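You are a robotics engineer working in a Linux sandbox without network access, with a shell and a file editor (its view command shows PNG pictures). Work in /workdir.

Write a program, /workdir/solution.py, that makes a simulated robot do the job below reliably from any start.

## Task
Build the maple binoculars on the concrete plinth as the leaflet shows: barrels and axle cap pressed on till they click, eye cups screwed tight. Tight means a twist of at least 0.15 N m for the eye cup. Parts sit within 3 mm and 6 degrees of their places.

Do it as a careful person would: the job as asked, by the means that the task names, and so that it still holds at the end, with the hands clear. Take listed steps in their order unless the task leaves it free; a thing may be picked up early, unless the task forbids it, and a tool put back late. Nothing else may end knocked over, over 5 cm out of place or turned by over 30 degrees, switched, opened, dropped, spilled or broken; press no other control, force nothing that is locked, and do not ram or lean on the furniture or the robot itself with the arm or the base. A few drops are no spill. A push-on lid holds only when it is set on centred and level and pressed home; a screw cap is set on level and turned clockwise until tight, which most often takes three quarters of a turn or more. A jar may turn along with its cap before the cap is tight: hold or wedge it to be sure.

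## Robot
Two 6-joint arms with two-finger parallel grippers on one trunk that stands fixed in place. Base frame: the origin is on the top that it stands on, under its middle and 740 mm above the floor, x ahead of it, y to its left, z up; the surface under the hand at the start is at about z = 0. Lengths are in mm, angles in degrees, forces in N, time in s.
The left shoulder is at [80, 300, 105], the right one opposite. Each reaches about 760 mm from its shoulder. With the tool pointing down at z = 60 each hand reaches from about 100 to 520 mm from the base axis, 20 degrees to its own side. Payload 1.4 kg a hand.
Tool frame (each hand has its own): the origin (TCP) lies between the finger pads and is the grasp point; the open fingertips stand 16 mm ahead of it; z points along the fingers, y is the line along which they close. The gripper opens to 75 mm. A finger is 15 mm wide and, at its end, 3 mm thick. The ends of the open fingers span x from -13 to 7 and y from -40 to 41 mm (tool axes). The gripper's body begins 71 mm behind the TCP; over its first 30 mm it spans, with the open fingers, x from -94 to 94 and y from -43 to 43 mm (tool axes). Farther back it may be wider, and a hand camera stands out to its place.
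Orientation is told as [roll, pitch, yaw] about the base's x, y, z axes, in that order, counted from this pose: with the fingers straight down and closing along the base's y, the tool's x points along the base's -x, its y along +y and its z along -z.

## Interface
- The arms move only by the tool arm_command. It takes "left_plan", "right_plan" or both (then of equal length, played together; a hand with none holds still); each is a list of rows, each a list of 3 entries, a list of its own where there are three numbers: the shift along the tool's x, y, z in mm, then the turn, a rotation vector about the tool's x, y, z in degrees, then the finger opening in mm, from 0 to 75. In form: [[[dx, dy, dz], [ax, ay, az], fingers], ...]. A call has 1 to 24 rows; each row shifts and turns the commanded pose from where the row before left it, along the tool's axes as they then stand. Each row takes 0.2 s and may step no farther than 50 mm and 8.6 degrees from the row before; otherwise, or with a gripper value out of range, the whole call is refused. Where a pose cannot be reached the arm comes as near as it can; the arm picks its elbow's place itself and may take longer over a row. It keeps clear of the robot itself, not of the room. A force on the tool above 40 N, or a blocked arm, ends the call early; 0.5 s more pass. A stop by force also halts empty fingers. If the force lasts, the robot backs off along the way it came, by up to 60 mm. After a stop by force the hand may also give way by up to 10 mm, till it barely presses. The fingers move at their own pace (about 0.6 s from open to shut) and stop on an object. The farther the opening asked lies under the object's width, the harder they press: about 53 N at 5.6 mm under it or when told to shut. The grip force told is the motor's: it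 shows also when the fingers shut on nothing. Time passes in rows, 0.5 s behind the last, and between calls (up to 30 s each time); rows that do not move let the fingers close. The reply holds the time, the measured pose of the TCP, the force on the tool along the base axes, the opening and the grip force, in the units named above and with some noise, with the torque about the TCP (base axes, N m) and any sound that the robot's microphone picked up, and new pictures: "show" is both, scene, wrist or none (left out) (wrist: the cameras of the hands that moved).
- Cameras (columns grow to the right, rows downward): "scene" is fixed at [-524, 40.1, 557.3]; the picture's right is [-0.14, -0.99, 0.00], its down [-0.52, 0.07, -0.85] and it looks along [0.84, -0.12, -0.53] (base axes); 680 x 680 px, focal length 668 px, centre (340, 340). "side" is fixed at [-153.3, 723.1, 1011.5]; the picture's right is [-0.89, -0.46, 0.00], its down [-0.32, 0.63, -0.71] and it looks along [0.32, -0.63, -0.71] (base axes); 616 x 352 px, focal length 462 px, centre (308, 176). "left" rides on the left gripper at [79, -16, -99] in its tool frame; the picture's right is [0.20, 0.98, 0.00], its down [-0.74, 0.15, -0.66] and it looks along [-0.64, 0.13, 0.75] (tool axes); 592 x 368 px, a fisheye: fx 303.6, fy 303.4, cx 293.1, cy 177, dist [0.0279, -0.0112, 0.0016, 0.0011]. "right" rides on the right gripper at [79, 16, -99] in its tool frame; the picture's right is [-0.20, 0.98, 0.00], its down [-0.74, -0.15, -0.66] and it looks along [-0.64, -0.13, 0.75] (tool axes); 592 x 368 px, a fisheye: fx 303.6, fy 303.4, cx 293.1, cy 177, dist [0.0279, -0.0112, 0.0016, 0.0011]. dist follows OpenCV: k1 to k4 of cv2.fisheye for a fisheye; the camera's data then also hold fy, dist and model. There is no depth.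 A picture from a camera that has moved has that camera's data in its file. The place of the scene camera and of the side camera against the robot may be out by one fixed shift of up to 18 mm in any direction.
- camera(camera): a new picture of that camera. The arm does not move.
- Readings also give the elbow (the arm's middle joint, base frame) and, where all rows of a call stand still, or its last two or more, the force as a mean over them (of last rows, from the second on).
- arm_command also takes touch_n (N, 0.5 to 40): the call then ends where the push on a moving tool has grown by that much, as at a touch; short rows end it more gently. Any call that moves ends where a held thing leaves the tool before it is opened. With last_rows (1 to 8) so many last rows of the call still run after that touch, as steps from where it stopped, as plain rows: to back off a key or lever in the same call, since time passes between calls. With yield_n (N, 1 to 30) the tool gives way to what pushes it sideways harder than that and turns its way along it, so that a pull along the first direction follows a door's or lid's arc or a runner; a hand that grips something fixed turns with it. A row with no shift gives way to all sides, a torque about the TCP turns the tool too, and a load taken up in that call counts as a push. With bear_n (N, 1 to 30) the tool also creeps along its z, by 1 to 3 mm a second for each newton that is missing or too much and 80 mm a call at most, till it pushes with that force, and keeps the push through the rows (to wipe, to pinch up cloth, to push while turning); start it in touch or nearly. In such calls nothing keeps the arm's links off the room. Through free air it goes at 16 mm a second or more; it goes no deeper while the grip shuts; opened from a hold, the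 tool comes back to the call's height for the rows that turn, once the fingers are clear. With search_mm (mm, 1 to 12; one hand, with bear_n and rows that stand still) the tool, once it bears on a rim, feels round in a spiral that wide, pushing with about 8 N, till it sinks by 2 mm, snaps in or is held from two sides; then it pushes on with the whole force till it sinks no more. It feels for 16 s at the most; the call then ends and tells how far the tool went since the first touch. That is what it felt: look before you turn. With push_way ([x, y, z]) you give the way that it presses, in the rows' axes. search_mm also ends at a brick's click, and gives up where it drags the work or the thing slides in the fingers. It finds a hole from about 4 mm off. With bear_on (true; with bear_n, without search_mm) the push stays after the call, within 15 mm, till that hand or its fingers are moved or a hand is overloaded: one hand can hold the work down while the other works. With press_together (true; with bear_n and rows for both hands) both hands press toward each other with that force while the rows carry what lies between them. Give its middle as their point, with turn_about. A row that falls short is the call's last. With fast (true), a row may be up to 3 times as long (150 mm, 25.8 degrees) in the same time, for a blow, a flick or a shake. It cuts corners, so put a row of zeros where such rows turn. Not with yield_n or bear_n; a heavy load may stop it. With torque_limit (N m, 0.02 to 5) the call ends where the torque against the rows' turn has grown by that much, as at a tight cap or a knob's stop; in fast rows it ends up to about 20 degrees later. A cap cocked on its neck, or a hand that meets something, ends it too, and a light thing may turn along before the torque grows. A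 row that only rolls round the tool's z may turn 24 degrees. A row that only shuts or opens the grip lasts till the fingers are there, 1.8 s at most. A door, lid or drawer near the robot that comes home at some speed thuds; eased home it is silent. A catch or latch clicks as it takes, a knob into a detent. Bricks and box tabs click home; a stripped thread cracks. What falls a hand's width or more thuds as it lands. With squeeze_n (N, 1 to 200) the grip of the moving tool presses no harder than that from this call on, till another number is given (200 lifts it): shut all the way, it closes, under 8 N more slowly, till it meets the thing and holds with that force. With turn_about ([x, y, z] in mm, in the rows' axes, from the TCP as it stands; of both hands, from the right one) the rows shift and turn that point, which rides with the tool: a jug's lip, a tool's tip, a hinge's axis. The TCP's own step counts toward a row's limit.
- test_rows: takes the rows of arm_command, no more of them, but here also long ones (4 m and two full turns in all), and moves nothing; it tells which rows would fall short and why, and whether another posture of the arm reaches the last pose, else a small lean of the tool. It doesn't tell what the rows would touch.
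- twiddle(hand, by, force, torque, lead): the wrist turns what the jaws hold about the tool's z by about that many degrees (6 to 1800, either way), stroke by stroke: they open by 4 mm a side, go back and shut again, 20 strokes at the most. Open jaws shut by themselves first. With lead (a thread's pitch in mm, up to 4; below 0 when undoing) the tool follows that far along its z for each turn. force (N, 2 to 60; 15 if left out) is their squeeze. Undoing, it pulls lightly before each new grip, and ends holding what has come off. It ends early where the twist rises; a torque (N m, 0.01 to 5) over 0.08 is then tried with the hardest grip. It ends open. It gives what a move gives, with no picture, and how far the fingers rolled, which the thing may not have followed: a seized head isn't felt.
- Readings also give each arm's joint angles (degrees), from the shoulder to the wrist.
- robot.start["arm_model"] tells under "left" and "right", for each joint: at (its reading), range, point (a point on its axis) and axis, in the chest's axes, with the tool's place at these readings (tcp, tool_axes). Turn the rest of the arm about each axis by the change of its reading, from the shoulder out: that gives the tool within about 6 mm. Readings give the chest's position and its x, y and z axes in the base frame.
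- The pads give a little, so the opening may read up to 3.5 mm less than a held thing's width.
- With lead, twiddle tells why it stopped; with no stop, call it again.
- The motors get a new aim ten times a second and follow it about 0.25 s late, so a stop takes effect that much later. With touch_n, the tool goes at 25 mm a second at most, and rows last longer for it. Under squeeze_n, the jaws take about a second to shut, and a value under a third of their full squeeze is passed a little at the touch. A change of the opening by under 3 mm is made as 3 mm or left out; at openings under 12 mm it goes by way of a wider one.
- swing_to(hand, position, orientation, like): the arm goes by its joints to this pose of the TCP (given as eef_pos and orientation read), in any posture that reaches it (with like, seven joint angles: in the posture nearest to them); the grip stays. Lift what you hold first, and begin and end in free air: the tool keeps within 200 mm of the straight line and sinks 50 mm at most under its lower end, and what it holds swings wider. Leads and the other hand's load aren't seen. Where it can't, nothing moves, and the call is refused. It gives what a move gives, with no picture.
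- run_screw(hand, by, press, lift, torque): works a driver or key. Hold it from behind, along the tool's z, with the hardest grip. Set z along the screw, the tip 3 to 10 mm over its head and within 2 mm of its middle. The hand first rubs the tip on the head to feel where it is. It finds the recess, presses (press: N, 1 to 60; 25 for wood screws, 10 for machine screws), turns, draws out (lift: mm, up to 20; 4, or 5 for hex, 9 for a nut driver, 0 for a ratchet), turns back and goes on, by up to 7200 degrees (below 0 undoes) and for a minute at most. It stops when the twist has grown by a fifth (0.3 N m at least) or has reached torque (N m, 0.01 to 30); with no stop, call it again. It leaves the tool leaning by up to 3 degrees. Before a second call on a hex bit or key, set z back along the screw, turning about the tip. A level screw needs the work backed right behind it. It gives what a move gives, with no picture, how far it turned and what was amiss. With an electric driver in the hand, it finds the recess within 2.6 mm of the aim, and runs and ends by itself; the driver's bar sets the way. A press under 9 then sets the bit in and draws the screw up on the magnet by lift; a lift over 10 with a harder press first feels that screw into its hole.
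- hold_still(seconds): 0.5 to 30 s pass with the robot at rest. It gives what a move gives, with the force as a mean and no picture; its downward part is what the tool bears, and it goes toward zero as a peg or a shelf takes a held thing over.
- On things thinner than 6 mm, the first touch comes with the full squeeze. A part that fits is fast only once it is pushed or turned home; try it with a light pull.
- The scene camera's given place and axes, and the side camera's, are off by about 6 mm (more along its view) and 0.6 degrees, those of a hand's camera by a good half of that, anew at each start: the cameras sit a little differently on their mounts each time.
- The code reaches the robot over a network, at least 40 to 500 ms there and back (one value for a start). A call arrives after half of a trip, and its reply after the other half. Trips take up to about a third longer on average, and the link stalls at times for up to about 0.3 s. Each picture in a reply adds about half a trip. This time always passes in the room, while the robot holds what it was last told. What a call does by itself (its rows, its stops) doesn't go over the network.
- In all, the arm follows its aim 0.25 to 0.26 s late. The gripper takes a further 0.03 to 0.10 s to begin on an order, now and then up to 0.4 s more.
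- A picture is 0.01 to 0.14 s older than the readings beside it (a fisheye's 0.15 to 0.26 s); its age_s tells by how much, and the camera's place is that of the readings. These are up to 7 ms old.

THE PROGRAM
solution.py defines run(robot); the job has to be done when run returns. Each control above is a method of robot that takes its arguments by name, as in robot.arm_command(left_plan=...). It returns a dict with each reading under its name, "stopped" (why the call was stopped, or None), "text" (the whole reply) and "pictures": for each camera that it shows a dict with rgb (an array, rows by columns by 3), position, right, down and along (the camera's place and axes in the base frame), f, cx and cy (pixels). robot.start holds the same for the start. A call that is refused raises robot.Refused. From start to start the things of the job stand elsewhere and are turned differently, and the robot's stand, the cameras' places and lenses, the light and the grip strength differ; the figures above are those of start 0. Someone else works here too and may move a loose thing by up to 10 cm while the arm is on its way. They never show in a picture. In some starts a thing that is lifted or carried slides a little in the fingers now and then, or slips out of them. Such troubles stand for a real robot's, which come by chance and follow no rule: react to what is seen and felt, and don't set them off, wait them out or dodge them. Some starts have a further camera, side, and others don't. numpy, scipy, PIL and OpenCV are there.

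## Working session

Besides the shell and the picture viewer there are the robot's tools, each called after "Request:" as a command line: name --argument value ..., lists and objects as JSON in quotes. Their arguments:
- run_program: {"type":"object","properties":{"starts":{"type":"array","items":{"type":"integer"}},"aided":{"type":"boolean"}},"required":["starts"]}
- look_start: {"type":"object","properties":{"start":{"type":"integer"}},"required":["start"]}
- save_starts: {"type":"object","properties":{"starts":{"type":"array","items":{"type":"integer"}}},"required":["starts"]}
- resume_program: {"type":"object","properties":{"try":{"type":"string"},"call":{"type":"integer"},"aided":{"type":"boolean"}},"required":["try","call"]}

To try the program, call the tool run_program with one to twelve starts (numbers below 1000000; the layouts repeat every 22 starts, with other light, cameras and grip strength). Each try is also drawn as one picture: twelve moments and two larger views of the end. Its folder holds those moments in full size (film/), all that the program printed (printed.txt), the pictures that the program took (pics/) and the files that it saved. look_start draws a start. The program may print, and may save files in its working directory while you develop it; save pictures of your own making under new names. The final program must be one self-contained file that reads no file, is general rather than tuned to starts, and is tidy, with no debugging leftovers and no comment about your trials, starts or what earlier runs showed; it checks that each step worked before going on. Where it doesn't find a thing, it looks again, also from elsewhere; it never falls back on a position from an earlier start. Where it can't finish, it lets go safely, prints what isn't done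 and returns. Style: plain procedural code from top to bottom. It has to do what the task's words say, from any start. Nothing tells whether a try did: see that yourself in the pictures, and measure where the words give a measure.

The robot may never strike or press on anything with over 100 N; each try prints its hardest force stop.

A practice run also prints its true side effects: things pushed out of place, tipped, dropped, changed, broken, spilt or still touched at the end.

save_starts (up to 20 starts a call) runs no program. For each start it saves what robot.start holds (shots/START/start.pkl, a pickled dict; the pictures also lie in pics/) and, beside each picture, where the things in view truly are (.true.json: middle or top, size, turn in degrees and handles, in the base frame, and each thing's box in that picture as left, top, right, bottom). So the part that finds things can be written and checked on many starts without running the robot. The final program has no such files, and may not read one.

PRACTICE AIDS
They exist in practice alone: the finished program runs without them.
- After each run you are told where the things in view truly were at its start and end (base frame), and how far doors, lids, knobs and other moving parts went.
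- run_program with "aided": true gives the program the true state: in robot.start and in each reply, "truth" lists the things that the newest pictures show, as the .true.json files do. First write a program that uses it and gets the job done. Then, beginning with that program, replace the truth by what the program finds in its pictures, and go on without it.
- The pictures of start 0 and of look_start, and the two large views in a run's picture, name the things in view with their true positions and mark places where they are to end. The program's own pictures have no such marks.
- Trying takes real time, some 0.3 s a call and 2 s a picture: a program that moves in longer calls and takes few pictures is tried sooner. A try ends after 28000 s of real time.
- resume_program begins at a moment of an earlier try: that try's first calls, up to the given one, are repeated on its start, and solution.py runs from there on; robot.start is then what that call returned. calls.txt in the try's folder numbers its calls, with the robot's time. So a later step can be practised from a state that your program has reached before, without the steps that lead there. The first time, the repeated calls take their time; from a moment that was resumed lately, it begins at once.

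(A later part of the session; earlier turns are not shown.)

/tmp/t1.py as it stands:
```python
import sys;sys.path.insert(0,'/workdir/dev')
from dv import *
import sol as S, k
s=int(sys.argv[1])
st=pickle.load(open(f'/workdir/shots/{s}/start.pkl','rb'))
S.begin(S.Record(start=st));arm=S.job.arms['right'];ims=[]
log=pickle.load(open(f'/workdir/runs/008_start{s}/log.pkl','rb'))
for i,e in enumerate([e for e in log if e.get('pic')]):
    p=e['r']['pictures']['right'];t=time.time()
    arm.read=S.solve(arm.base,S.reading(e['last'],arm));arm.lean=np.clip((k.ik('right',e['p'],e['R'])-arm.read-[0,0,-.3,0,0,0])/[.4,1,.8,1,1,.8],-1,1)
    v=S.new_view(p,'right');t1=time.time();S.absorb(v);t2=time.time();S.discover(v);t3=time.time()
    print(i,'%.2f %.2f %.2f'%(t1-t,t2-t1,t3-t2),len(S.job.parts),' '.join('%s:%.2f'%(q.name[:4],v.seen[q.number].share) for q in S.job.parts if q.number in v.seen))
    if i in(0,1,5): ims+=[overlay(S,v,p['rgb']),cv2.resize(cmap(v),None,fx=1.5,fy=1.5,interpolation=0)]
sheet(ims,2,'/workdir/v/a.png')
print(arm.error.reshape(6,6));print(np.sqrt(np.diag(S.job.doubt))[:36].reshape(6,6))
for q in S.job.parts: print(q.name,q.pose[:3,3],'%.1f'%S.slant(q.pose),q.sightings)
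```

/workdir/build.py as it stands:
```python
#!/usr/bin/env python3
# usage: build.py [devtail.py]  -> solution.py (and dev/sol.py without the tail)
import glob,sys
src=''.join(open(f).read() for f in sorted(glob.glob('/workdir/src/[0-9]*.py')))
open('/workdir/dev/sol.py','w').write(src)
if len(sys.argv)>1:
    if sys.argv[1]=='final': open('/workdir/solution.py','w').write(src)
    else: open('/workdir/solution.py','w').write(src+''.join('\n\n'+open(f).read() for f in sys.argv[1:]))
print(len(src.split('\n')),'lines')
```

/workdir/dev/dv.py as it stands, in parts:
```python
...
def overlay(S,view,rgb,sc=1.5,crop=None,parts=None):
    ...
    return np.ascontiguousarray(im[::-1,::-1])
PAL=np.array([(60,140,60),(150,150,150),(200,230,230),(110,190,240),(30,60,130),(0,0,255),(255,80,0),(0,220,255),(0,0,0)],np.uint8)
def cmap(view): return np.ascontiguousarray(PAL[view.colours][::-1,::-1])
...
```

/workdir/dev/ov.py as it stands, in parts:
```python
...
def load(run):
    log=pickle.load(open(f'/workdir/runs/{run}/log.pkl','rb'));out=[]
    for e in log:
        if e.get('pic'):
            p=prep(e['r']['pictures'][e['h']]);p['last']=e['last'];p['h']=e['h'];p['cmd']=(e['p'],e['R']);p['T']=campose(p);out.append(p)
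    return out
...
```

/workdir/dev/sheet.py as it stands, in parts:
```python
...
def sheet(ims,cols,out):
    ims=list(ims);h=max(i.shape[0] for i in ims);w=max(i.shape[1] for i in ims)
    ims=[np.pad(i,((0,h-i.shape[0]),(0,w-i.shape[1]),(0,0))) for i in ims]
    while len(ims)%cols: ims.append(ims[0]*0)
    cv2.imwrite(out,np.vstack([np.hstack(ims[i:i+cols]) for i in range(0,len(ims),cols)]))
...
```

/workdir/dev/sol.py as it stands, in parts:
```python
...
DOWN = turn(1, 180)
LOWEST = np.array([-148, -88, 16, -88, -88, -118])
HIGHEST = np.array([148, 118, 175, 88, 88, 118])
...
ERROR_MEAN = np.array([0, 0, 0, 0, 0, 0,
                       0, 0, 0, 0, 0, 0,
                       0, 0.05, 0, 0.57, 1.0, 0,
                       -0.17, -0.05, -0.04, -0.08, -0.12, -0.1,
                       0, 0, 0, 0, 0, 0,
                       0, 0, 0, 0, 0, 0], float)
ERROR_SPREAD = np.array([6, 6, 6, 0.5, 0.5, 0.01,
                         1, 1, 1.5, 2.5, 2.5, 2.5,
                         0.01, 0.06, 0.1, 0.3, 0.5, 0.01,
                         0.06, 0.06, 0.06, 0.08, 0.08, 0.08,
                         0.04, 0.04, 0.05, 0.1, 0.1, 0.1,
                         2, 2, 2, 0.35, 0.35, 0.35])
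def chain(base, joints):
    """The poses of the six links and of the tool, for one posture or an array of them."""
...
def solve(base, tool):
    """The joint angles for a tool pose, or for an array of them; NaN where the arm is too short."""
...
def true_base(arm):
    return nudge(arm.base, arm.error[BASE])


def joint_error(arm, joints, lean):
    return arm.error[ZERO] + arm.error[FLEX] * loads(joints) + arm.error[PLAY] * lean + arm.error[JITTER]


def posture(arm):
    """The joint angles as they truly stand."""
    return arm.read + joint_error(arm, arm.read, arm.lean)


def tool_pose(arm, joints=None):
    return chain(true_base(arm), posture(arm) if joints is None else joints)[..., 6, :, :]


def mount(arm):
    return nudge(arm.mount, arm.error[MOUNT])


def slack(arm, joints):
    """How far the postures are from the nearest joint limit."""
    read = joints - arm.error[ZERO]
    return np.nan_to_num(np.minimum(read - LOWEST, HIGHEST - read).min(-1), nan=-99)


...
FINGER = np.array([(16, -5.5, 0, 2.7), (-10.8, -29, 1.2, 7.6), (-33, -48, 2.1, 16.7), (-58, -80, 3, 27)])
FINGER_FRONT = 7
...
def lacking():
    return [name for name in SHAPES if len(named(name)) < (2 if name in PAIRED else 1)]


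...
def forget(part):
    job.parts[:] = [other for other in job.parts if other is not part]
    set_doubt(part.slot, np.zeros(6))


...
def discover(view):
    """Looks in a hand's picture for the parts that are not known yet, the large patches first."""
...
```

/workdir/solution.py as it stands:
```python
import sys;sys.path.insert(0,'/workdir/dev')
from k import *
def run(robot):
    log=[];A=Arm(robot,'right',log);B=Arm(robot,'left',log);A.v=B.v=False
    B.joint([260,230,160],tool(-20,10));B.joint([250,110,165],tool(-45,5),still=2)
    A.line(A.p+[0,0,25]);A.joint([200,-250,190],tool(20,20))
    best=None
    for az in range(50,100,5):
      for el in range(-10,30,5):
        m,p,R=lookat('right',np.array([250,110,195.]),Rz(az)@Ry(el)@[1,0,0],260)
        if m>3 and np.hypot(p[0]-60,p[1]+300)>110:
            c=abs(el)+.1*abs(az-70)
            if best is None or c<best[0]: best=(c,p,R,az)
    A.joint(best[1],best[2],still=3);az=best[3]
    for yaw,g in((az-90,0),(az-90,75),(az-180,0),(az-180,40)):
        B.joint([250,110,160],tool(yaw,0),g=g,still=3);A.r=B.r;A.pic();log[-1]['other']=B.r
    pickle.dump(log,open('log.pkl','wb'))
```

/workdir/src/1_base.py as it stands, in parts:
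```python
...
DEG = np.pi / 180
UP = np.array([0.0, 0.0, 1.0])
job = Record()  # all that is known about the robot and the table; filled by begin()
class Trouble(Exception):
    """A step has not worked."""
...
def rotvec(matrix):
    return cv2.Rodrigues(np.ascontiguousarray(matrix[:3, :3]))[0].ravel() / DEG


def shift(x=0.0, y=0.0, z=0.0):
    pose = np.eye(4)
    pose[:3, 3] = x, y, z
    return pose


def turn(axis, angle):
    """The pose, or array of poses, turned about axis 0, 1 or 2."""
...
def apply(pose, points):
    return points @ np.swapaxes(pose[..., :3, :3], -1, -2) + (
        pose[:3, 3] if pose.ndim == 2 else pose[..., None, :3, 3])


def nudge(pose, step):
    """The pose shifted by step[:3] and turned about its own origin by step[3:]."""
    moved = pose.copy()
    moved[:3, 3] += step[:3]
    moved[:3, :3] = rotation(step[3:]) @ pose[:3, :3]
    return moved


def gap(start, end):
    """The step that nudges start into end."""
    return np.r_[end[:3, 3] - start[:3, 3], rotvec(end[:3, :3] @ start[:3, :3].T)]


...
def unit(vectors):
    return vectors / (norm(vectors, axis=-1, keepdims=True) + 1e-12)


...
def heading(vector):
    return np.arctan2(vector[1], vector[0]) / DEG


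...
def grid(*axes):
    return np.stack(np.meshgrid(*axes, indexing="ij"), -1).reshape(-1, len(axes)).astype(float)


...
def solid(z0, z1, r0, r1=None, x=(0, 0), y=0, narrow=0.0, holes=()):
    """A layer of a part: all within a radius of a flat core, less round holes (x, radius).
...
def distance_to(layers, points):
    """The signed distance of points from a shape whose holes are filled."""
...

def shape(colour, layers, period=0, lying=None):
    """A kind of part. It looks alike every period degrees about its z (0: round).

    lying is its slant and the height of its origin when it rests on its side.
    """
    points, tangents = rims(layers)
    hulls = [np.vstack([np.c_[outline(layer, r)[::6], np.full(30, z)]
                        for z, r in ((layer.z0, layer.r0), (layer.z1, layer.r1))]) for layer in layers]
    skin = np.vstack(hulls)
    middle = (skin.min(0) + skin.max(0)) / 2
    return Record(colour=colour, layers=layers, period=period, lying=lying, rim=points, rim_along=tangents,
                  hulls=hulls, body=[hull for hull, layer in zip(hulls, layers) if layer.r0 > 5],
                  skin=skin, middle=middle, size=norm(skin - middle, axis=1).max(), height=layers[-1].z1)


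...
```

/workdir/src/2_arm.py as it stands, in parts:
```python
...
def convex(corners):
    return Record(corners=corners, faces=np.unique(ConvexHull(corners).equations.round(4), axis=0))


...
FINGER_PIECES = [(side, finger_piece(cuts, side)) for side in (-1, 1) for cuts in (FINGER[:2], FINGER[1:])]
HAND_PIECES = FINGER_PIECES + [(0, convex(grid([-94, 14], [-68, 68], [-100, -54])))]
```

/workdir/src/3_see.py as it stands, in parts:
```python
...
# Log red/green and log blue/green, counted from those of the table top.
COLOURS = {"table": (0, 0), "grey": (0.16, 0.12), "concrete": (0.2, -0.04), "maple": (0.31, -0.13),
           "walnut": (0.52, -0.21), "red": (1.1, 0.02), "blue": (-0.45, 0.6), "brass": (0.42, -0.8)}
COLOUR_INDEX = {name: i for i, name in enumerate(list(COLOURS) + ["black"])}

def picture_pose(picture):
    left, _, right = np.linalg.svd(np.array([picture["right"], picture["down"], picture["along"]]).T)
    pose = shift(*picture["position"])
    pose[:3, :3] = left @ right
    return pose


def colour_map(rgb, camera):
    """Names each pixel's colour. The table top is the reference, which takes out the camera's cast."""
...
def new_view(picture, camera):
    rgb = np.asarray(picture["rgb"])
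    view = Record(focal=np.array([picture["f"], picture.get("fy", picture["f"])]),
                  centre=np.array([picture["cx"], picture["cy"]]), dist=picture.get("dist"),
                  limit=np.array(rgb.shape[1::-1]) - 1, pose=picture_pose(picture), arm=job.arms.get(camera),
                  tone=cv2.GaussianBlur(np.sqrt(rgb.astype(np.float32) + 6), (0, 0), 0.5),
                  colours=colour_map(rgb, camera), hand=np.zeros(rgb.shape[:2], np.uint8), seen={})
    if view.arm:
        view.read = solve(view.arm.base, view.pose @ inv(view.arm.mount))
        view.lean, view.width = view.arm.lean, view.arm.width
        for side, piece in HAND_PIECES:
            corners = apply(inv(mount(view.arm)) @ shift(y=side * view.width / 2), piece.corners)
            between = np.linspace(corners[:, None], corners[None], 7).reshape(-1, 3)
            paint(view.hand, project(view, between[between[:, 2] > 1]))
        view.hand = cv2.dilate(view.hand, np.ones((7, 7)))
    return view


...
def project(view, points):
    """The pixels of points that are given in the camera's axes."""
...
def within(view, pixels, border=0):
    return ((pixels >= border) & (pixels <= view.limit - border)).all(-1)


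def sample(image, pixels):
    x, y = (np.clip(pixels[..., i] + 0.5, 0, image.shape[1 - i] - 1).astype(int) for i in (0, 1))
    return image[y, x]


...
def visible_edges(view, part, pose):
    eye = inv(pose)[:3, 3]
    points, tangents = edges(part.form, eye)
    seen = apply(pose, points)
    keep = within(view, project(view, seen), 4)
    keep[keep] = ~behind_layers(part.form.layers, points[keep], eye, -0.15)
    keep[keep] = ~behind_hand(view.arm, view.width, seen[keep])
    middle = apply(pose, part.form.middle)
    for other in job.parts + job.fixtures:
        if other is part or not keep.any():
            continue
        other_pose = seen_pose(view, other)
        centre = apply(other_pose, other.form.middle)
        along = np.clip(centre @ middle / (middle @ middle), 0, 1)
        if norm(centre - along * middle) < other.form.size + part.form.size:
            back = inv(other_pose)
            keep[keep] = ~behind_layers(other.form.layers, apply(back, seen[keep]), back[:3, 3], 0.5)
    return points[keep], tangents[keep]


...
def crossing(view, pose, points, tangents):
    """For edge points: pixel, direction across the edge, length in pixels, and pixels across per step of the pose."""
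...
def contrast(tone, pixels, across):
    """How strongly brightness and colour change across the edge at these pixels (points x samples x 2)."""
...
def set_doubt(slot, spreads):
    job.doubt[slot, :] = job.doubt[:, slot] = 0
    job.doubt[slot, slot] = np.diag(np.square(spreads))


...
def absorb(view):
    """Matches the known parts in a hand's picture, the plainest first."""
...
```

```bash
cd /workdir; python3 - <<'E'
s=open('src/2_arm.py').read()
s=s.replace("convex(grid([-94, 14], [-68, 68], [-100, -54]))","convex(grid([-94, -8], [-66, 66], [-100, -58]))")
open('src/2_arm.py','w').write(s)
E
./build.py; cat > /tmp/t2.py <<'E'
exec(open('/tmp/t1.py').read().replace("    print(i,","    V=globals().setdefault('V',[]);V.append((v,p['rgb']))\n    if 0: print(i,").split('sheet(ims')[0])
from scipy.optimize import least_squares
for v,_ in V: S.absorb(v)
def pts(x):
    T=S.shift(x[0],x[1],x[6])@S.turn(2,x[2])@S.turn(1,x[3]);t=np.linspace(.03,.97,30)[:,None];w,h=x[4]/2,x[5]
    C=np.array([[0,-w,0],[0,w,0],[0,w,h],[0,-w,h]]);P=np.vstack([C[i]*(1-t)+C[(i+1)%4]*t for i in range(4)]);A=np.repeat(S.unit(np.roll(C,-1,0)-C),30,0)
    return T,P,A
x=np.array([607-80,-98,1,32,420,297,2.])
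for R in(20,15,10,6,4,3,2):
    M=[]
    for v,_ in V[11:]:
        T,P,A=pts(x);pose=np.linalg.inv(v.pose)@T;px,ac,ln,_=S.crossing(v,pose,P,A);ok=S.within(v,px,5)&(S.sample(v.hand,px)==0)
        if ok.sum()<5: continue
        off=np.arange(-R,R+.1,.5);Q=px[ok,None]+ac[ok,None]*off[:,None];st=S.contrast(v.tone,Q,ac[ok])
        # outer side must not be bright
        L=v.tone.mean(-1);a=S.sample(L,Q+3*ac[ok,None]);b=S.sample(L,Q-3*ac[ok,None]);a2=S.sample(L,Q+7*ac[ok,None]);b2=S.sample(L,Q-7*ac[ok,None])
        sc=st*np.minimum(np.abs(a-b),np.abs(a2-b2));i=sc.argmax(1);M.append((v,ok,Q[np.arange(len(i)),i],ac[ok],sc.max(1)>.4))
    def res(x):
        T,P,A=pts(x);return np.concatenate([((S.project(v,S.apply(np.linalg.inv(v.pose)@T,P[ok]))-U)*N).sum(1)*g for v,ok,U,N,g in M])
    x=least_squares(res,x,loss='cauchy',f_scale=R/3).x;print(R,x,np.median(np.abs(res(x))))
ims=[]
for v,rgb in [V[i] for i in(14,16,23,31,47,51)]:
    im=overlay(S,v,rgb,1)[::-1,::-1].copy();T,P,A=pts(x)
    for u in S.project(v,S.apply(np.linalg.inv(v.pose)@T,P)): cv2.circle(im,tuple(int(a) for a in u),1,(0,0,255),-1)
    ims.append(im[::-1,::-1])
sheet(ims,3,'/workdir/v/a.png')
E
python3 /tmp/t2.py 9; python3 -c "
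import cv2,numpy as np
ims=[cv2.imread(f'/workdir/shots/{s}/pics/000_side.png') for s in (3,4,5,15,2,7)]
cv2.imwrite('/workdir/v/b.png',np.vstack([np.hstack(ims[:3]),np.hstack(ims[3:])]))"
```

```text
824 lines
20 [ 506.6 -100.8    1.6   31.1  418.9  296.6    8.2] 1.778036851531951
15 [507.9 -99.7   1.5  30.6 420.7 299.1   6.2] 1.0323637549074367
10 [507.9 -98.9   1.2  30.3 421.8 301.1   4.5] 0.48356558429827823
6 [508.2 -98.4   1.1  29.9 422.5 302.    3.5] 0.41842345513699614
4 [508.2 -98.4   1.1  29.9 422.6 302.4   3.6] 0.4786774970275136
3 [508.1 -98.4   1.1  29.9 422.5 302.6   3.6] 0.4852017242560092
2 [508.1 -98.4   1.1  29.9 422.5 302.8   3.7] 0.4756737297999204
```

View /workdir/v/a.png

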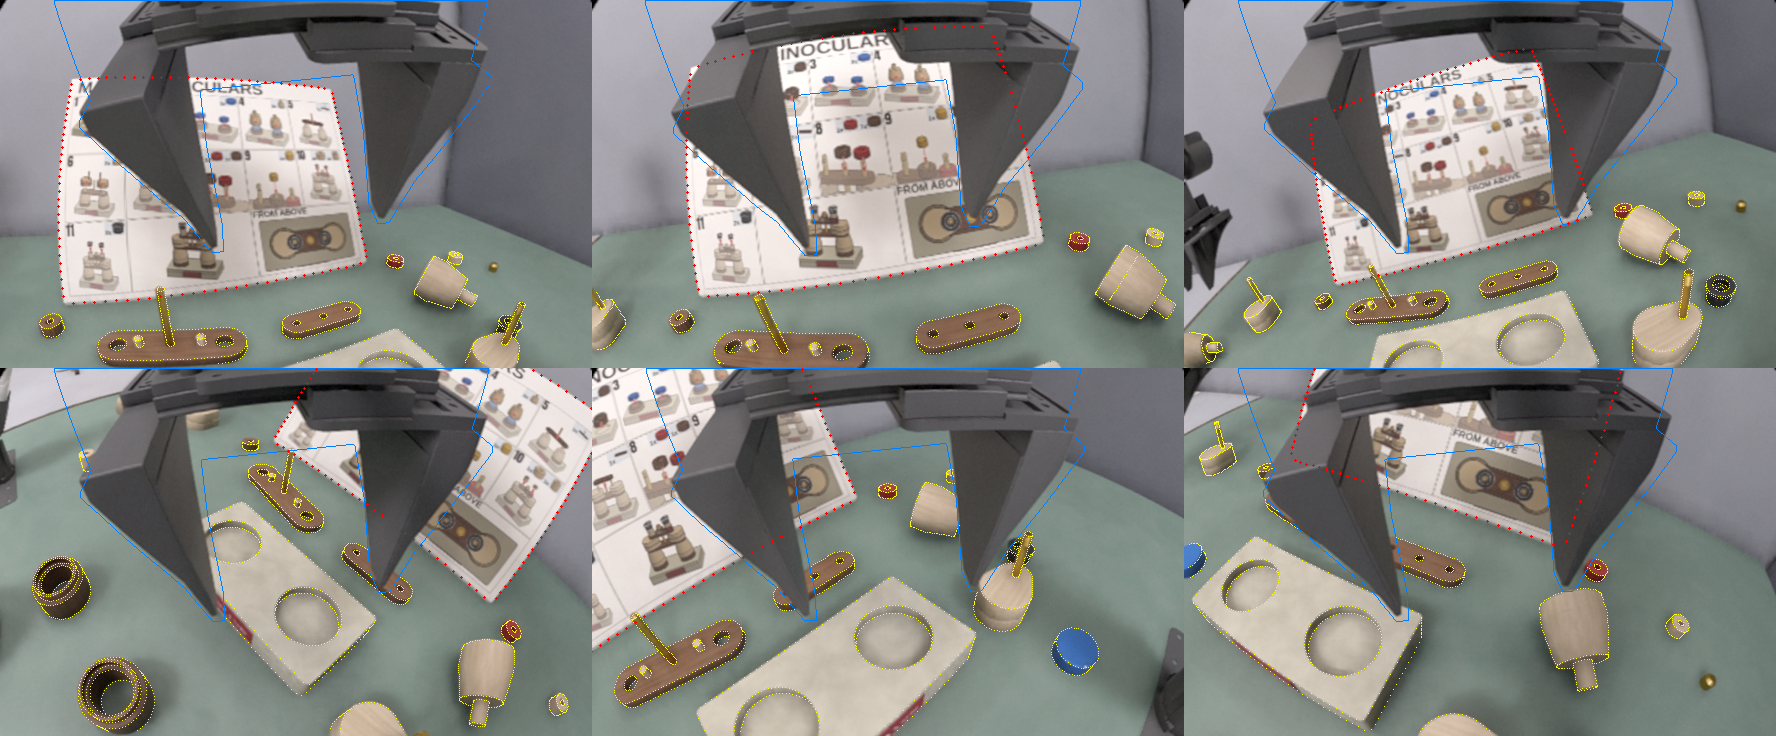

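View /workdir/v/b.png

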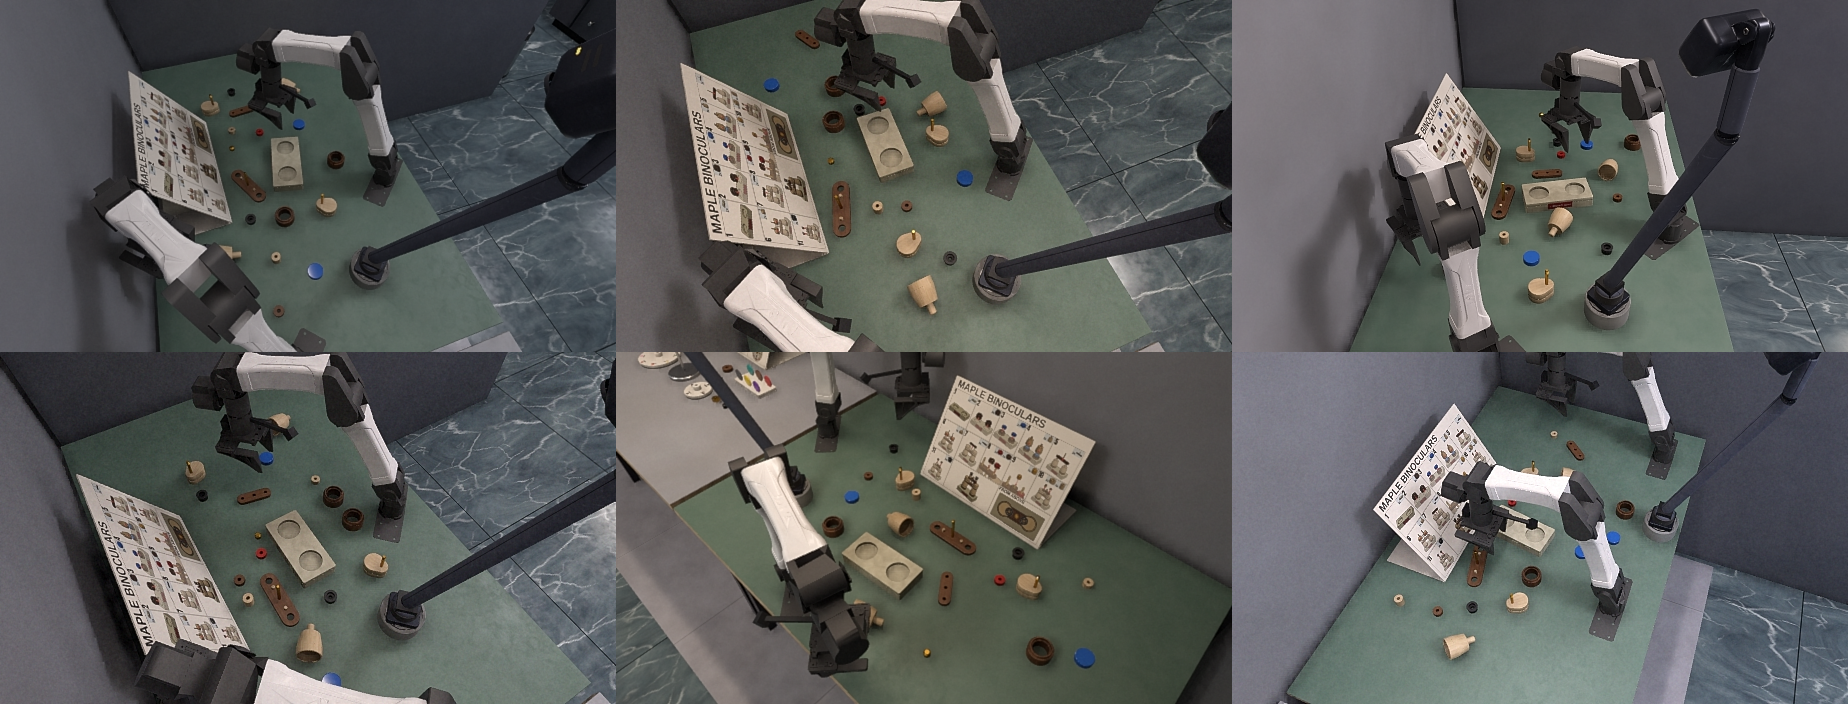

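```bash
cd /workdir; python3 - <<'E'
s=open('src/2_arm.py').read()
s=s.replace("convex(grid([-94, -8], [-66, 66], [-100, -58]))","convex(grid([-10, 14], [-66, 66], [-100, -58]))")
s+='''

def balls_along(start, end, radius, side=0, spacing=None):
    """Rows of x, y, z, radius, and the side of the finger that they move with."""
    count = int(np.ceil(norm(np.subtract(end, start)) / (spacing or radius))) + 1
    return np.c_[np.linspace(start, end, count), np.tile([radius, side], (count, 1))]


def finger_balls(side):
    rows = []
    for z in (14.6, 11, 6, 0, -7, -15, -25, -36, -48):
        back, inner, outer = (np.interp(-z, -FINGER[:, 0], FINGER[:, i]) for i in (1, 2, 3))
        radius, y = (outer - inner) / 2, side * (outer + inner) / 2
        rows.append(balls_along((back + radius, y, z), (FINGER_FRONT - radius, y, z), radius, side, 2 * radius + 1.5))
    return np.vstack(rows)


def hand_balls(camera):
    body = [balls_along((x, -42, -80), (x, 42, -80), 24, spacing=28) for x in (-72, -40, -8)]
    return np.vstack([finger_balls(-1), finger_balls(1)] + body + [
        balls_along((-44, 0, -120), (-44, 0, -166), 42), balls_along(camera, camera, 22),
        balls_along((0, camera[1], -130), (60, camera[1], -112), 14, spacing=20)])


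LINK_BALLS = {1: balls_along((0, 0, 70), (0, 0, 264), 40), 2: balls_along((-60, 0, 30), (-60, 0, 245), 38),
              3: balls_along((0, 0, 37), (0, 0, 74), 40)}
'''
open('src/2_arm.py','w').write(s)
s=open('src/3_see.py').read()
s=s.replace('''COLOURS = {"table": (0, 0), "grey": (0.16, 0.12), "concrete": (0.2, -0.04), "maple": (0.31, -0.13),
           "walnut": (0.52, -0.21), "red": (1.1, 0.02), "blue": (-0.45, 0.6), "brass": (0.42, -0.8)}''','''COLOURS = {"table": (0, 0), "grey": (0.16, 0.12), "concrete": (0.2, -0.04), "maple": (0.31, -0.13),
           "walnut": (0.52, -0.21), "red": (1.1, 0.02), "blue": (-0.45, 0.6), "brass": (0.42, -0.8),
           "floor": (-0.05, 0.22)}''')
s=s.replace("for other in job.parts + job.fixtures:","for other in job.parts + job.fixtures[:1]:")
s=s.replace("""    for other in job.parts + job.fixtures[:1]:""","""    for other in job.parts:""")
s=s.replace("""                  colours=colour_map(rgb, camera), hand""","""                  colours=colour_map(rgb, camera), light=job.table_colour[camera][2],
                  hand""")
open('src/3_see.py','w').write(s)
s=open('dev/dv.py').read()
s=s.replace("(0,220,255),(0,0,0)]","(0,220,255),(160,120,60),(0,0,0)]")
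open('dev/dv.py','w').write(s)
s=open('src/1_base.py').read()
s=s.replace('''def shape(colour''','''def packing(layers):
    """Balls that cover a shape's surface, as rows of x, y, z and radius."""
    rows = []
    for layer in layers:
        radius = max(layer.r0, layer.r1)
        spans = ((layer.x0 - radius, layer.x1 + radius), (-layer.y - radius, layer.y + radius), (layer.z0, layer.z1))
        rows.append(grid(*[np.linspace(a + 3, b - 3, int((b - a) / 9) + 2) if b - a > 9 else [(a + b) / 2]
                           for a, b in spans]))
    centres = np.vstack(rows)
    centres = centres[np.abs(distance_to(layers, centres) + 4) < 5]
    return np.c_[centres, np.full(len(centres), 5)]


def shape(colour''').replace("skin=skin, middle=middle, size=norm(skin - middle, axis=1).max(), height=layers[-1].z1)","""balls=packing(layers), skin=skin, middle=middle, size=norm(skin - middle, axis=1).max(),
                  height=layers[-1].z1)""")
open('src/1_base.py','w').write(s)
E
cat > src/5_move.py <<'E'


# ---------------------------------------------------------------- keeping clear

BOARD_WIDTH, BOARD_LENGTH, BOARD_LEAN = 422, 303, 30
BOARD = shape("grey", [solid(0, BOARD_LENGTH + 4, 1, x=(0, 30), y=BOARD_WIDTH / 2)])
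STAND = shape("grey", [solid(0, 60, 1, x=(40, 192), y=BOARD_WIDTH / 2), solid(60, 200, 1, x=(120, 192), y=BOARD_WIDTH / 2)])
POST = shape("grey", [solid(0, 40, 54), solid(40, 90, 44)])
POLE = shape("grey", [solid(0, 600, 30)])
ARM_BASE = shape("grey", [solid(0, 6, 5, x=(-45, 45), y=100), solid(6, 150, 50)])
ROOM = 14  # kept round the hand and what it carries on their way


def fixture(form, pose):
    return Record(form=form, pose=pose, holder=None)


def held_by(arm):
    return next((part for part in job.parts if part.holder is arm), None)


def arm_balls(arm, joints, opening, laden=True):
    """Centres, radii, and the number of those that go with the hand, for an array of postures."""
    poses = chain(true_base(arm), joints)
    hand = arm.balls[:, :4] + np.outer(arm.balls[:, 4], [0, opening / 2, 0, 0])
    part = held_by(arm)
    if part and laden:
        hand = np.vstack([hand, np.c_[apply(mount(arm) @ part.pose, part.form.balls[:, :3]), part.form.balls[:, 3]]])
    groups = [(6, hand)] + list(LINK_BALLS.items())
    return (np.concatenate([apply(poses[:, link], balls[:, :3]) for link, balls in groups], 1),
            np.concatenate([balls[:, 3] for _, balls in groups]), len(hand))


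def clearance(arm, joints, opening, ignore=(), laden=True):
    """For each posture, the least room between the arm and all else; 40 stands for plenty."""
    centres, radii, in_hand = arm_balls(arm, joints, opening, laden)
    room = np.minimum(centres[..., 2] - radii + np.where(radii < 6, 4, 0), 40)
    room = np.minimum(room, (job.walls[:, 2] - centres[..., :2] @ job.walls[:, :2].T).min(-1) - radii)
    own = centres[:, :in_hand, None] - centres[:, None, in_hand:in_hand + len(LINK_BALLS[1]):2]
    room[:, :in_hand] = np.minimum(room[:, :in_hand], norm(own, axis=-1).min(-1) - radii[:in_hand] - 45)
    squares = (centres ** 2).sum(-1)
    for thing in job.parts + job.fixtures + job.leaflet:
        if thing.holder or any(thing is other for other in ignore):
            continue
        middle = apply(thing.pose, thing.form.middle)
        near = squares - 2 * centres @ middle + middle @ middle < (thing.form.size + radii + 30) ** 2
        if thing.form is ARM_BASE and norm(thing.pose[:3, 3] - arm.base[:3, 3]) < 1:
            near[:, in_hand:] = False
        if near.any():
            distance = distance_to(thing.form.layers, apply(inv(thing.pose), centres[near]))
            room[near] = np.minimum(room[near], distance - radii[np.nonzero(near)[1]])
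    other = other_arm(arm)
    far, far_radii, _ = arm_balls(other, posture(other)[None], other.width)
    far, far_radii, big = far[0, far_radii > 8], far_radii[far_radii > 8], radii > 3
    apart = np.sqrt(np.abs(squares[:, big, None] - 2 * centres[:, big] @ far.T + (far ** 2).sum(1))) - far_radii
    room[:, big] = np.minimum(room[:, big], apart.min(-1) - radii[big] - 25)
    return room.min(1)


def other_arm(arm):
    return next(other for other in job.arms.values() if other is not arm)


STRIDE = np.array([3.5, 3.5, 3.5, 6, 6, 7.5])  # degrees of each joint for a row


def between(start, end, pace=1.0):
    """The postures from start (left out) to end, at most pace strides apart."""
    count = int(np.abs((end - start) / STRIDE).max() / pace) + 1
    return np.linspace(start, end, count + 1)[1:]


def route(arm, goal, opening):
    """Postures that lead from the present one to the goal without touching anything."""
    start = posture(arm)
    at_ends = clearance(arm, np.array([start, goal]), opening)

    def clear(a, b):
        for pace in (2, 0.35):
            path = between(a, b, pace)
            off_ends = [np.abs((path - end) / STRIDE).max(1) for end in (start, goal)]
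            need = np.min([np.full(len(path), ROOM)] + [room - 2 + off for room, off in zip(at_ends, off_ends)], 0)
            if (clearance(arm, path, opening) < need).any():
                return False
        return True

    if clear(start, goal):
        return [goal]
    leaving, arriving = [], []
    for scatter in (1, 2, 4, 7):
        share = job.random.uniform(-0.1, 1.1, (150, 1)).clip(0, 1)
        stops = start + share * (goal - start) + scatter * (
            job.random.normal(size=(150, 6)) * [3, 5, 5, 6, 5, 8] + [0, -5, 0, 0, 0, 0])
        stops = stops[slack(arm, stops) > 4]
        stops = stops[clearance(arm, stops, opening) > ROOM + 5] if len(stops) else stops
        for stop in sorted(stops, key=lambda s: norm((s - start) / STRIDE) + norm((s - goal) / STRIDE))[:25]:
            from_start, to_goal = clear(start, stop), clear(stop, goal)
            if from_start and to_goal:
                return [stop, goal]
            leaving += [stop] * from_start
            arriving += [stop] * to_goal
        pairs = sorted(itertools.product(leaving, arriving), key=lambda pair: norm((pair[0] - pair[1]) / STRIDE))
        for first, second in pairs[:25]:
            if clear(first, second):
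                return [first, second, goal]
    raise Trouble(f"the {arm.name} arm finds no free way")


# ---------------------------------------------------------------- moving

# A joint with friction trails its command by this much when it goes down (first row) or up.
LAG = np.array([[-0.4, -0.9, -1.35, -1.2, -1.1, -0.75], [0.45, 1.15, 0.8, 1.1, 1.1, 0.95]])


def reading(reply, arm):
    roll, pitch, yaw = reply[arm.name + "_orientation"]
    return shift(*reply[arm.name + "_eef_pos"]) @ turn(2, yaw) @ turn(1, pitch) @ turn(0, roll) @ DOWN


def take_readings(reply):
    for arm in job.arms.values():
        read = solve(arm.base, reading(reply, arm))
        if np.isfinite(read).all():
            arm.read = read
        arm.width = reply[arm.name + "_gripper_width"]
        if arm.aim is not None:
            arm.lean = np.clip((arm.aim - arm.read - arm.lag.mean(0)) / (0.4 * np.ptp(arm.lag, axis=0)), -1, 1)
    return reply


def anchor(arm):
    """Rows count from the commanded pose, which is unknown after a stop: this sets it where the arm stands."""
    pose = chain(arm.base, arm.read)[6]
    level = pose @ DOWN
    angles = [np.arctan2(level[2, 1], level[2, 2]), -np.arcsin(level[2, 0]), np.arctan2(level[1, 0], level[0, 0])]
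    arm.aim = arm.read.copy()
    take_readings(job.robot.swing_to(hand=arm.name, position=pose[:3, 3].tolist(),
                                     orientation=(np.array(angles) / DEG).tolist()))


def command(arm, aims, **options):
    """Plays commanded joint angles as rows. Gives the reply; where it ended early, arm.aim is None."""
    poses = [chain(arm.base, arm.aim)[6]]
    for start, end in zip([arm.aim] + aims, aims):
        step = gap(poses[-1], chain(arm.base, end)[6])
        count = int(max(norm(step[:3]) / 42, norm(step[3:]) / 8)) + 1
        poses += list(chain(arm.base, np.linspace(start, end, count + 1)[1:])[:, 6])
    steps = [inv(a) @ b for a, b in zip(poses, poses[1:])]
    rows = [[step[:3, 3].tolist(), rotvec(step).tolist(), arm.opening] for step in steps]
    arm.aim = aims[-1].copy()
    for first in range(0, len(rows), 24):
        reply = job.robot.arm_command(**{arm.name + "_plan": rows[first:first + 24]}, **options)
        if reply["stopped"] or any("out of reach" in key for key in reply):
            arm.aim = None
            return take_readings(reply)
    return take_readings(reply)


def drive(arm, path, **options):
    """Moves through true postures, leading each joint by its lag."""
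    if arm.aim is None:
        anchor(arm)
    joints, start, aims = np.arange(6), posture(arm), []
    trail, before, way = arm.aim - arm.read, start, np.zeros(6)
    for point in path:
        moving = np.abs(point - before) > 0.02
        way, before = np.where(moving, np.sign(point - before), way), np.where(moving, point, before)
        trail = np.where(way == 0, trail, arm.lag[(way > 0).astype(int), joints])
        read = before - joint_error(arm, before, np.where(way == 0, arm.lean, way))
        aims.append(np.clip(read + trail, LOWEST + 0.2, HIGHEST - 0.2))
    return command(arm, aims + aims[-1:], **options), way


def free_move(arm, path):
    """A move that meets nothing, and so shows how far the joints lag."""
    reply, way = drive(arm, path)
    if arm.aim is None:
        raise Trouble(f"the {arm.name} arm was stopped on its way")
    for j in np.flatnonzero(way):
        row = int(way[j] > 0)
        arm.lag[row, j] += 0.25 * np.clip(arm.aim[j] - arm.read[j] - arm.lag[row, j], -0.4, 0.4)
    return reply


def travel(arm, goal):
    path, start = [], posture(arm)
    for stop in route(arm, goal, max(arm.width, 0 if held_by(arm) else arm.opening)):
        ease = np.linspace(0, 1, int(1.4 * len(between(start, stop))) + 2)[1:, None]
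        path += list(start + (stop - start) * (1 - np.cos(np.pi * ease)) / 2)
        start = stop
    free_move(arm, path)


def straight(arm, tool, pace=10):
    """The postures on the straight way to a tool pose, pace mm apart."""
    start = tool_pose(arm)
    step = gap(start, tool)
    count = int(max(norm(step[:3]), 2 * norm(step[3:])) / pace) + 1
    path = solve(true_base(arm), np.array([nudge(start, step * (k + 1) / count) for k in range(count)]))
    if slack(arm, path).min() < -1:
        raise Trouble(f"the {arm.name} arm cannot go straight there")
    return path


def set_fingers(arm, opening, squeeze=200):
    if arm.aim is None:
        anchor(arm)
    arm.opening = float(np.clip(opening, 0, 75))
    return command(arm, [arm.aim], squeeze_n=squeeze)


def look(arm):
    """Takes a picture with the hand's camera and learns all that it shows."""
    view = new_view(job.robot.camera(camera=arm.name)["pictures"][arm.name], arm.name)
    arm.read = view.read
    absorb(view)
    if lacking():
        discover(view)
    return view
E
cat > src/6_survey.py <<'E'


# ---------------------------------------------------------------- the table

CELL = 8
CELL_AXES = np.arange(-300, 1100, CELL), np.arange(-1000, 900, CELL)
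CELLS = grid(*CELL_AXES, [0])
MAP_SHAPE = tuple(len(axis) for axis in CELL_AXES)


def cell_colours(view, z=0):
    """The colour that each cell of the table shows at the height z (-1 if it is not in view), and its pixel."""
    pixels = project(view, apply(inv(view.pose), CELLS + z * UP))
    open_to = within(view, pixels, 2) & (sample(view.hand, pixels) == 0)
    return np.where(open_to, sample(view.colours, pixels).astype(int), -1), pixels


def bare_cells(view):
    colours, pixels = cell_colours(view)
    plain = cv2.erode((view.colours == COLOUR_INDEX["table"]).astype(np.uint8), np.ones((3, 3)))
    return (colours >= 0) & (sample(plain, pixels) > 0) & (norm(CELLS - view.pose[:3, 3], axis=1) < 4 * view.pose[2, 3])


def map_table(views):
    """Outlines the table top. Its sides that face away from the robot count as walls."""
    bare = np.any([bare_cells(view) for view in views], 0).reshape(MAP_SHAPE).astype(np.uint8)
    _, labels, sizes, _ = cv2.connectedComponentsWithStats(cv2.morphologyEx(bare, cv2.MORPH_OPEN, np.ones((4, 4))))
    cells = CELLS[((labels > 0) & (sizes[labels, 4] > 0.1 * sizes[1:, 4].max())).ravel(), :2]
    sides = ConvexHull(cells).equations
    job.inland = -(CELLS[:, :2] @ sides[:, :2].T + sides[:, 2]).max(1)
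    walls = sides[sides[:, 0] > -0.3]
    reached = (job.start_balls[:, :2] @ walls[:, :2].T + job.start_balls[:, 3:]).max(0)
    job.walls = np.c_[walls[:, :2], np.maximum(30 - walls[:, 2], reached + 5)]


def board_pose(x, y, yaw):
    return shift(x, y) @ turn(2, yaw) @ turn(1, BOARD_LEAN)


def find_leaflet(views):
    """Places the leaflet's board where the pictures show white on it and bare table round its foot."""
    def evidence(z):
        white, bare = np.zeros((2, len(CELLS)), np.float32)
        for view in views:
            colours, pixels = cell_colours(view, z)
            bright = 2 * np.log(sample(view.tone[..., 1], pixels)) > view.light + 0.25
            white += (colours > 0) & (colours <= COLOUR_INDEX["concrete"]) & bright
            bare += colours == COLOUR_INDEX["table"]
        return (np.minimum(white, 3) / 3 - 3 * np.minimum(bare, 2) / 2).reshape(MAP_SHAPE), np.minimum(bare, 1).reshape(MAP_SHAPE)

    across = np.linspace(-0.48, 0.48, 13) * BOARD_WIDTH
    probes = [(evidence(z)[0], grid([z * np.tan(BOARD_LEAN * DEG) + 4], across)) for z in (10, 60, 120, 190, 250)]
    around = np.vstack([grid([-8, -24], across), grid([10, 40], np.array([-1, 1]) * (BOARD_WIDTH / 2 + 12))])
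    probes.append((evidence(0)[1], around))
    best = (-np.inf, None)
    for yaw in np.arange(-80, 80, 1.5):
        score = np.zeros(MAP_SHAPE, np.float32)
        for image, points in probes:
            for step in np.round(points @ turn(2, yaw)[:2, :2].T / CELL).astype(int):
                score += np.roll(image, -step, (0, 1))
        score = np.where(job.inland > 0, score.ravel(), -np.inf)
        if score.max() > best[0]:
            best = (score.max(), (*CELLS[score.argmax(), :2], yaw))
    x, y, yaw = best[1]
    job.leaflet = [fixture(BOARD, board_pose(x, y, yaw)), fixture(STAND, shift(x, y) @ turn(2, yaw))]


def open_cells(margin, ignore=()):
    """The cells of the table top that lie at least this far from its edge and from all that stands on it."""
    cells = job.inland > margin
    for thing in job.parts + job.fixtures + job.leaflet:
        if not thing.holder and not any(thing is other for other in ignore):
            for z in (5, 25):
                cells[cells] = distance_to(thing.form.layers, apply(inv(thing.pose), CELLS[cells] + z * UP)) > margin
    return cells


# ---------------------------------------------------------------- looking round

def outlook(arm, azimuth, radius, z, tilt, aside=0, roll=0):
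    """Postures with the hand at a place round the arm's base. Angles count towards the robot's middle."""
    inward = -np.sign(arm.base[1, 3])
    hand = turn(1, -np.asarray(tilt)) @ DOWN @ turn(0, inward * np.asarray(aside)) @ turn(2, inward * np.asarray(roll))
    hand[..., 0, 3], hand[..., 2, 3] = radius, z
    return solve(np.eye(4), turn(2, inward * np.asarray(azimuth)) @ hand)


def park(arm):
    """Draws the arm back over its own base."""
    goals = outlook(arm, np.array([0, -20, 20, -40, 40, 60]), 150, 170, np.full(6, 5))
    goal = goals[np.minimum(clearance(arm, goals, 75), 25).argmax()]
    if np.abs(goal - posture(arm)).max() > 3:
        travel(arm, goal)


def look_round(arm):
    """Pictures from close to the arm's base, turned every way so that its errors show."""
    views = []
    for place in ((20, 190, 165, 10, 0, 0), (35, 200, 190, 20, 10, 15), (55, 180, 150, 0, 0, -15),
                  (75, 220, 200, 25, -10, 10), (50, 250, 230, 30, 15, 45), (30, 230, 150, 0, -20, -35),
                  (5, 170, 140, -10, 0, 0), (-15, 250, 220, 30, 0, -25), (-40, 190, 170, 10, 15, 20)):
        goal = outlook(arm, *place)
        if slack(arm, goal) > 2 and clearance(arm, goal[None], 75)[0] > 30:
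            travel(arm, goal)
            views.append(look(arm))
    park(arm)
    return views


def survey():
    """Learns each arm's errors on its own map of the parts, then makes one map from all the pictures."""
    fixed = [new_view(picture, name) for name, picture in job.robot.start["pictures"].items() if name not in job.arms]
    map_table(fixed)
    find_leaflet(fixed)
    for arm in job.arms.values():
        park(arm)
    views = []
    for arm in job.arms.values():
        views += look_round(arm)
        for part in list(job.parts):
            forget(part)
    job.doubt *= 2
    for view in views + views:
        absorb(view)
        discover(view)
    map_table(fixed + views)
    find_leaflet(fixed + views)
    search(views=views)


def best_outlook(weights):
    """The arm and free posture from which a picture shows most of the weighted cells well."""
    chosen = np.flatnonzero(weights > 0.02 * weights.max())
    chosen = job.random.choice(chosen, min(len(chosen), 250), replace=False)
    found = []
    for arm in job.arms.values():
        places = grid(np.arange(-75, 110, 15), np.arange(130, 660, 55), (120, 170, 230), (-15, 5, 25, 45), (0,), (-45, 0, 45))
        goals = outlook(arm, *places.T)
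        goals = goals[slack(arm, goals) > 4]
        cameras = tool_pose(arm, goals) @ mount(arm)
        seen = apply(inv(cameras), CELLS[chosen])
        gain = (well_seen(arm.view, seen) * weights[chosen]).sum(1) * (cameras[:, 2, 3] > 130)
        order = np.argsort(-gain)[:400]
        order = order[clearance(arm, goals[order], 75) > 25][:4]
        found += [(gain[i], arm, goals[i]) for i in order]
    return sorted(found, key=lambda entry: -entry[0])


def well_seen(view, seen):
    """How good a picture gives of points in the camera's axes, from 0 to 1."""
    pixels = project(view, seen)
    open_to = within(view, pixels, 25) & (sample(cv2.dilate(view.hand, np.ones((31, 31))), pixels) == 0)
    return open_to * np.clip((400 - norm(seen, axis=-1)) / 150, 0, 1)


def search(near=None, views=(), tries=30):
    """Looks wherever the table has not been seen bare, starting near a place, till no part is lacking."""
    interest = np.ones(len(CELLS)) if near is None else np.exp(-norm(CELLS[:, :2] - near[:2], axis=1) / 80)
    interest *= np.min([norm(CELLS - arm.base[:3, 3], axis=1) for arm in job.arms.values()], 0) < 780
    views = list(views)
    for _ in range(tries):
        for view in views:
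            interest *= np.where(bare_cells(view), 0.03, 1 - 0.7 * well_seen(view, apply(inv(view.pose), CELLS)))
        if not lacking():
            return
        views = []
        for _, arm, goal in best_outlook(interest * open_cells(12)):
            try:
                take_over(arm)
                set_fingers(arm, 75)
                travel(arm, goal)
            except Trouble:
                continue
            views = [look(arm)]
            break
    if lacking():
        raise Trouble("not found: " + ", ".join(lacking()))


def take_over(arm):
    """Gets the other arm out of the way of this one."""
    if job.working is not arm:
        park(other_arm(arm))
    job.working = arm
E
cat > src/9_run.py <<'E'


# ---------------------------------------------------------------- the job

MOST_PARTS = 20


def begin(robot):
    start = robot.start
    vars(job).clear()
    vars(job).update(robot=robot, arms={}, parts=[], leaflet=[], dropped=set(), table_colour={}, working=None,
                     doubt=np.zeros((72 + 6 * MOST_PARTS,) * 2), random=np.random.default_rng(0))
    job.fixtures = [fixture(POST, shift()), fixture(POLE, shift(z=50) @ turn(1, -40))]
    for i, (name, y) in enumerate((("right", -300), ("left", 300))):
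        model = start["arm_model"][name]
        left, _, right = np.linalg.svd(np.array(model["tool_axes"]).T)
        tool = shift(*model["tcp"]) @ shift(z=105.1)
        tool[:3, :3] = left @ right
        camera = inv(tool) @ picture_pose(start["pictures"][name])
        arm = Record(name=name, base=shift(60, y), mount=camera, balls=hand_balls(camera[:3, 3]),
                     slot=slice(36 * i, 36 * i + 36), error=ERROR_MEAN.copy(), lag=LAG.copy(), aim=None,
                     lean=np.zeros(6), opening=75.0)
        set_doubt(arm.slot, ERROR_SPREAD)
        job.arms[name] = arm
        job.fixtures.append(fixture(ARM_BASE, arm.base))
    take_readings(start)
    balls = []
    for arm in job.arms.values():
        arm.view = new_view(start["pictures"][arm.name], arm.name)
        centres, radii, _ = arm_balls(arm, posture(arm)[None], 75)
        balls.append(np.c_[centres[0], radii])
    job.start_balls = np.vstack(balls)
E
./build.py; cat > /tmp/t3.py <<'E'
import sys;sys.path.insert(0,'/workdir/dev')
from dv import *
import sol as S
ims=[]
for s in range(22):
    st=pickle.load(open(f'/workdir/shots/{s}/start.pkl','rb'))
    S.begin(S.Record(start=st));t=time.time()
    fx=[S.new_view(st['pictures'][n],n) for n in ('scene','side')]
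    S.map_table(fx[:1]);S.find_leaflet(fx[:1]);a=S.job.leaflet[1].pose;w=len(S.job.walls)
    cl=[S.clearance(arm,S.posture(arm)[None],75)[0] for arm in S.job.arms.values()]
    n=[sum(S.clearance(arm,S.outlook(arm,*p)[None],75)[0]>30 for p in ((20, 190, 165, 10, 0, 0), (35, 200, 190, 20, 10, 15), (55, 180, 150, 0, 0, -15),(75, 220, 200, 25, -10, 10), (50, 250, 230, 30, 15, 45), (30, 230, 150, 0, -20, -35),(5, 170, 140, -10, 0, 0), (-15, 250, 220, 30, 0, -25), (-40, 190, 170, 10, 15, 20))) for arm in S.job.arms.values()]
    if s in(0,3,4,7,9,13):
        v=fx[1];im=bright(st['pictures']['side']['rgb'][...,::-1]).copy();Ti=np.linalg.inv(v.pose)
        for th in S.job.fixtures+S.job.leaflet:
            for u in S.project(v,S.apply(Ti@th.pose,np.vstack([th.form.rim,th.form.skin]))): cv2.circle(im,tuple(int(x) for x in u),0,(0,0,255),-1)
        for b in S.job.start_balls:
            c=S.apply(Ti,b[:3]);cv2.circle(im,tuple(int(x) for x in S.project(v,c)),int(b[3]*462/c[2]),(0,255,255))
        for u in S.project(v,S.apply(Ti,S.CELLS[np.abs(S.job.inland)<4])): cv2.circle(im,tuple(int(x) for x in u),0,(255,0,0),-1)
        ims.append(im)
    S.map_table(fx);S.find_leaflet(fx);b=S.job.leaflet[1].pose
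    print(s,a[:2,3],'%.1f'%S.heading(a[:,0]),b[:2,3],'%.1f'%S.heading(b[:,0]),w,np.array(cl),n,'%.1f'%(time.time()-t))
sheet(ims,3,'/workdir/v/a.png')
E
python3 /tmp/t3.py
```

```text
1273 lines
0 [ 484. -568.] 67.0 [444. -48.] 50.5 10 [-23.02   9.3 ] [np.int64(8), np.int64(0)] 0.4
1 [ 484. -536.] 64.0 [500. -64.] 46.0 10 [-25.   5.] [np.int64(8), np.int64(0)] 0.4
2 [508. -40.] 44.5 [516. -48.] 46.0 9 [40. 40.] [np.int64(9), np.int64(4)] 0.4
3 [ 588. -120.] 46.0 [ 564. -112.] 46.0 9 [40. 40.] [np.int64(9), np.int64(5)] 0.4
4 [ 820. -240.] 79.0 [524. -72.] 44.5 8 [40.  5.] [np.int64(9), np.int64(0)] 0.4
5 [ 468. -552.] 65.5 [524. -56.] 44.5 9 [-25.   5.] [np.int64(7), np.int64(0)] 0.4
6 [ 468. -592.] 64.0 [524. -56.] 44.5 9 [-12.24   5.  ] [np.int64(7), np.int64(0)] 0.4
7 [100. -96.] 11.5 [524. 200.] -0.5 6 [ 0.02 40.  ] [np.int64(0), np.int64(3)] 0.4
8 [348. 120.] 67.0 [ 524. -200.] 1.0 11 [ 40. -25.] [np.int64(9), np.int64(4)] 0.4
9 [100. 152.] 44.5 [500. -72.] -3.5 8 [ 40. -41.] [np.int64(9), np.int64(0)] 0.4
10 [ 636. -536.] 44.5 [ 644. -544.] 44.5 6 [40.   17.57] [np.int64(9), np.int64(8)] 0.4
11 [492. -32.] 43.0 [500. -56.] 46.0 9 [40.   11.36] [np.int64(9), np.int64(0)] 0.4
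12 [ 476. -576.] 64.0 [524. -64.] 44.5 9 [-24.64   5.  ] [np.int64(8), np.int64(0)] 0.4
13 [ 500. -544.] 70.0 [460. -24.] 44.5 10 [-25.  40.] [np.int64(8), np.int64(3)] 0.4
14 [524. -64.] 41.5 [516. -64.] 41.5 6 [40. 40.] [np.int64(9), np.int64(9)] 0.4
15 [ 788. -184.] 79.0 [444.   0.] 46.0 9 [40.  5.] [np.int64(9), np.int64(1)] 0.4
16 [  20. -336.] -14.0 [ 532. -232.] 1.0 10 [-25.51  31.49] [np.int64(0), np.int64(7)] 0.4
17 [524. -56.] 46.0 [516. -48.] 46.0 13 [40. 40.] [np.int64(9), np.int64(2)] 0.4
18 [236.  72.] 56.5 [ 508. -104.] -0.5 8 [ 40. -41.] [np.int64(9), np.int64(0)] 0.4
19 [476. -40.] 44.5 [508. -56.] 46.0 10 [40.  5.] [np.int64(2), np.int64(0)] 0.4
20 [ 516. -632.] 61.0 [508. -56.] 46.0 12 [5.37 5.  ] [np.int64(9), np.int64(0)] 0.4
21 [ 852. -232.] 77.5 [524. -48.] 46.0 8 [40.   10.53] [np.int64(9), np.int64(0)] 0.4
```

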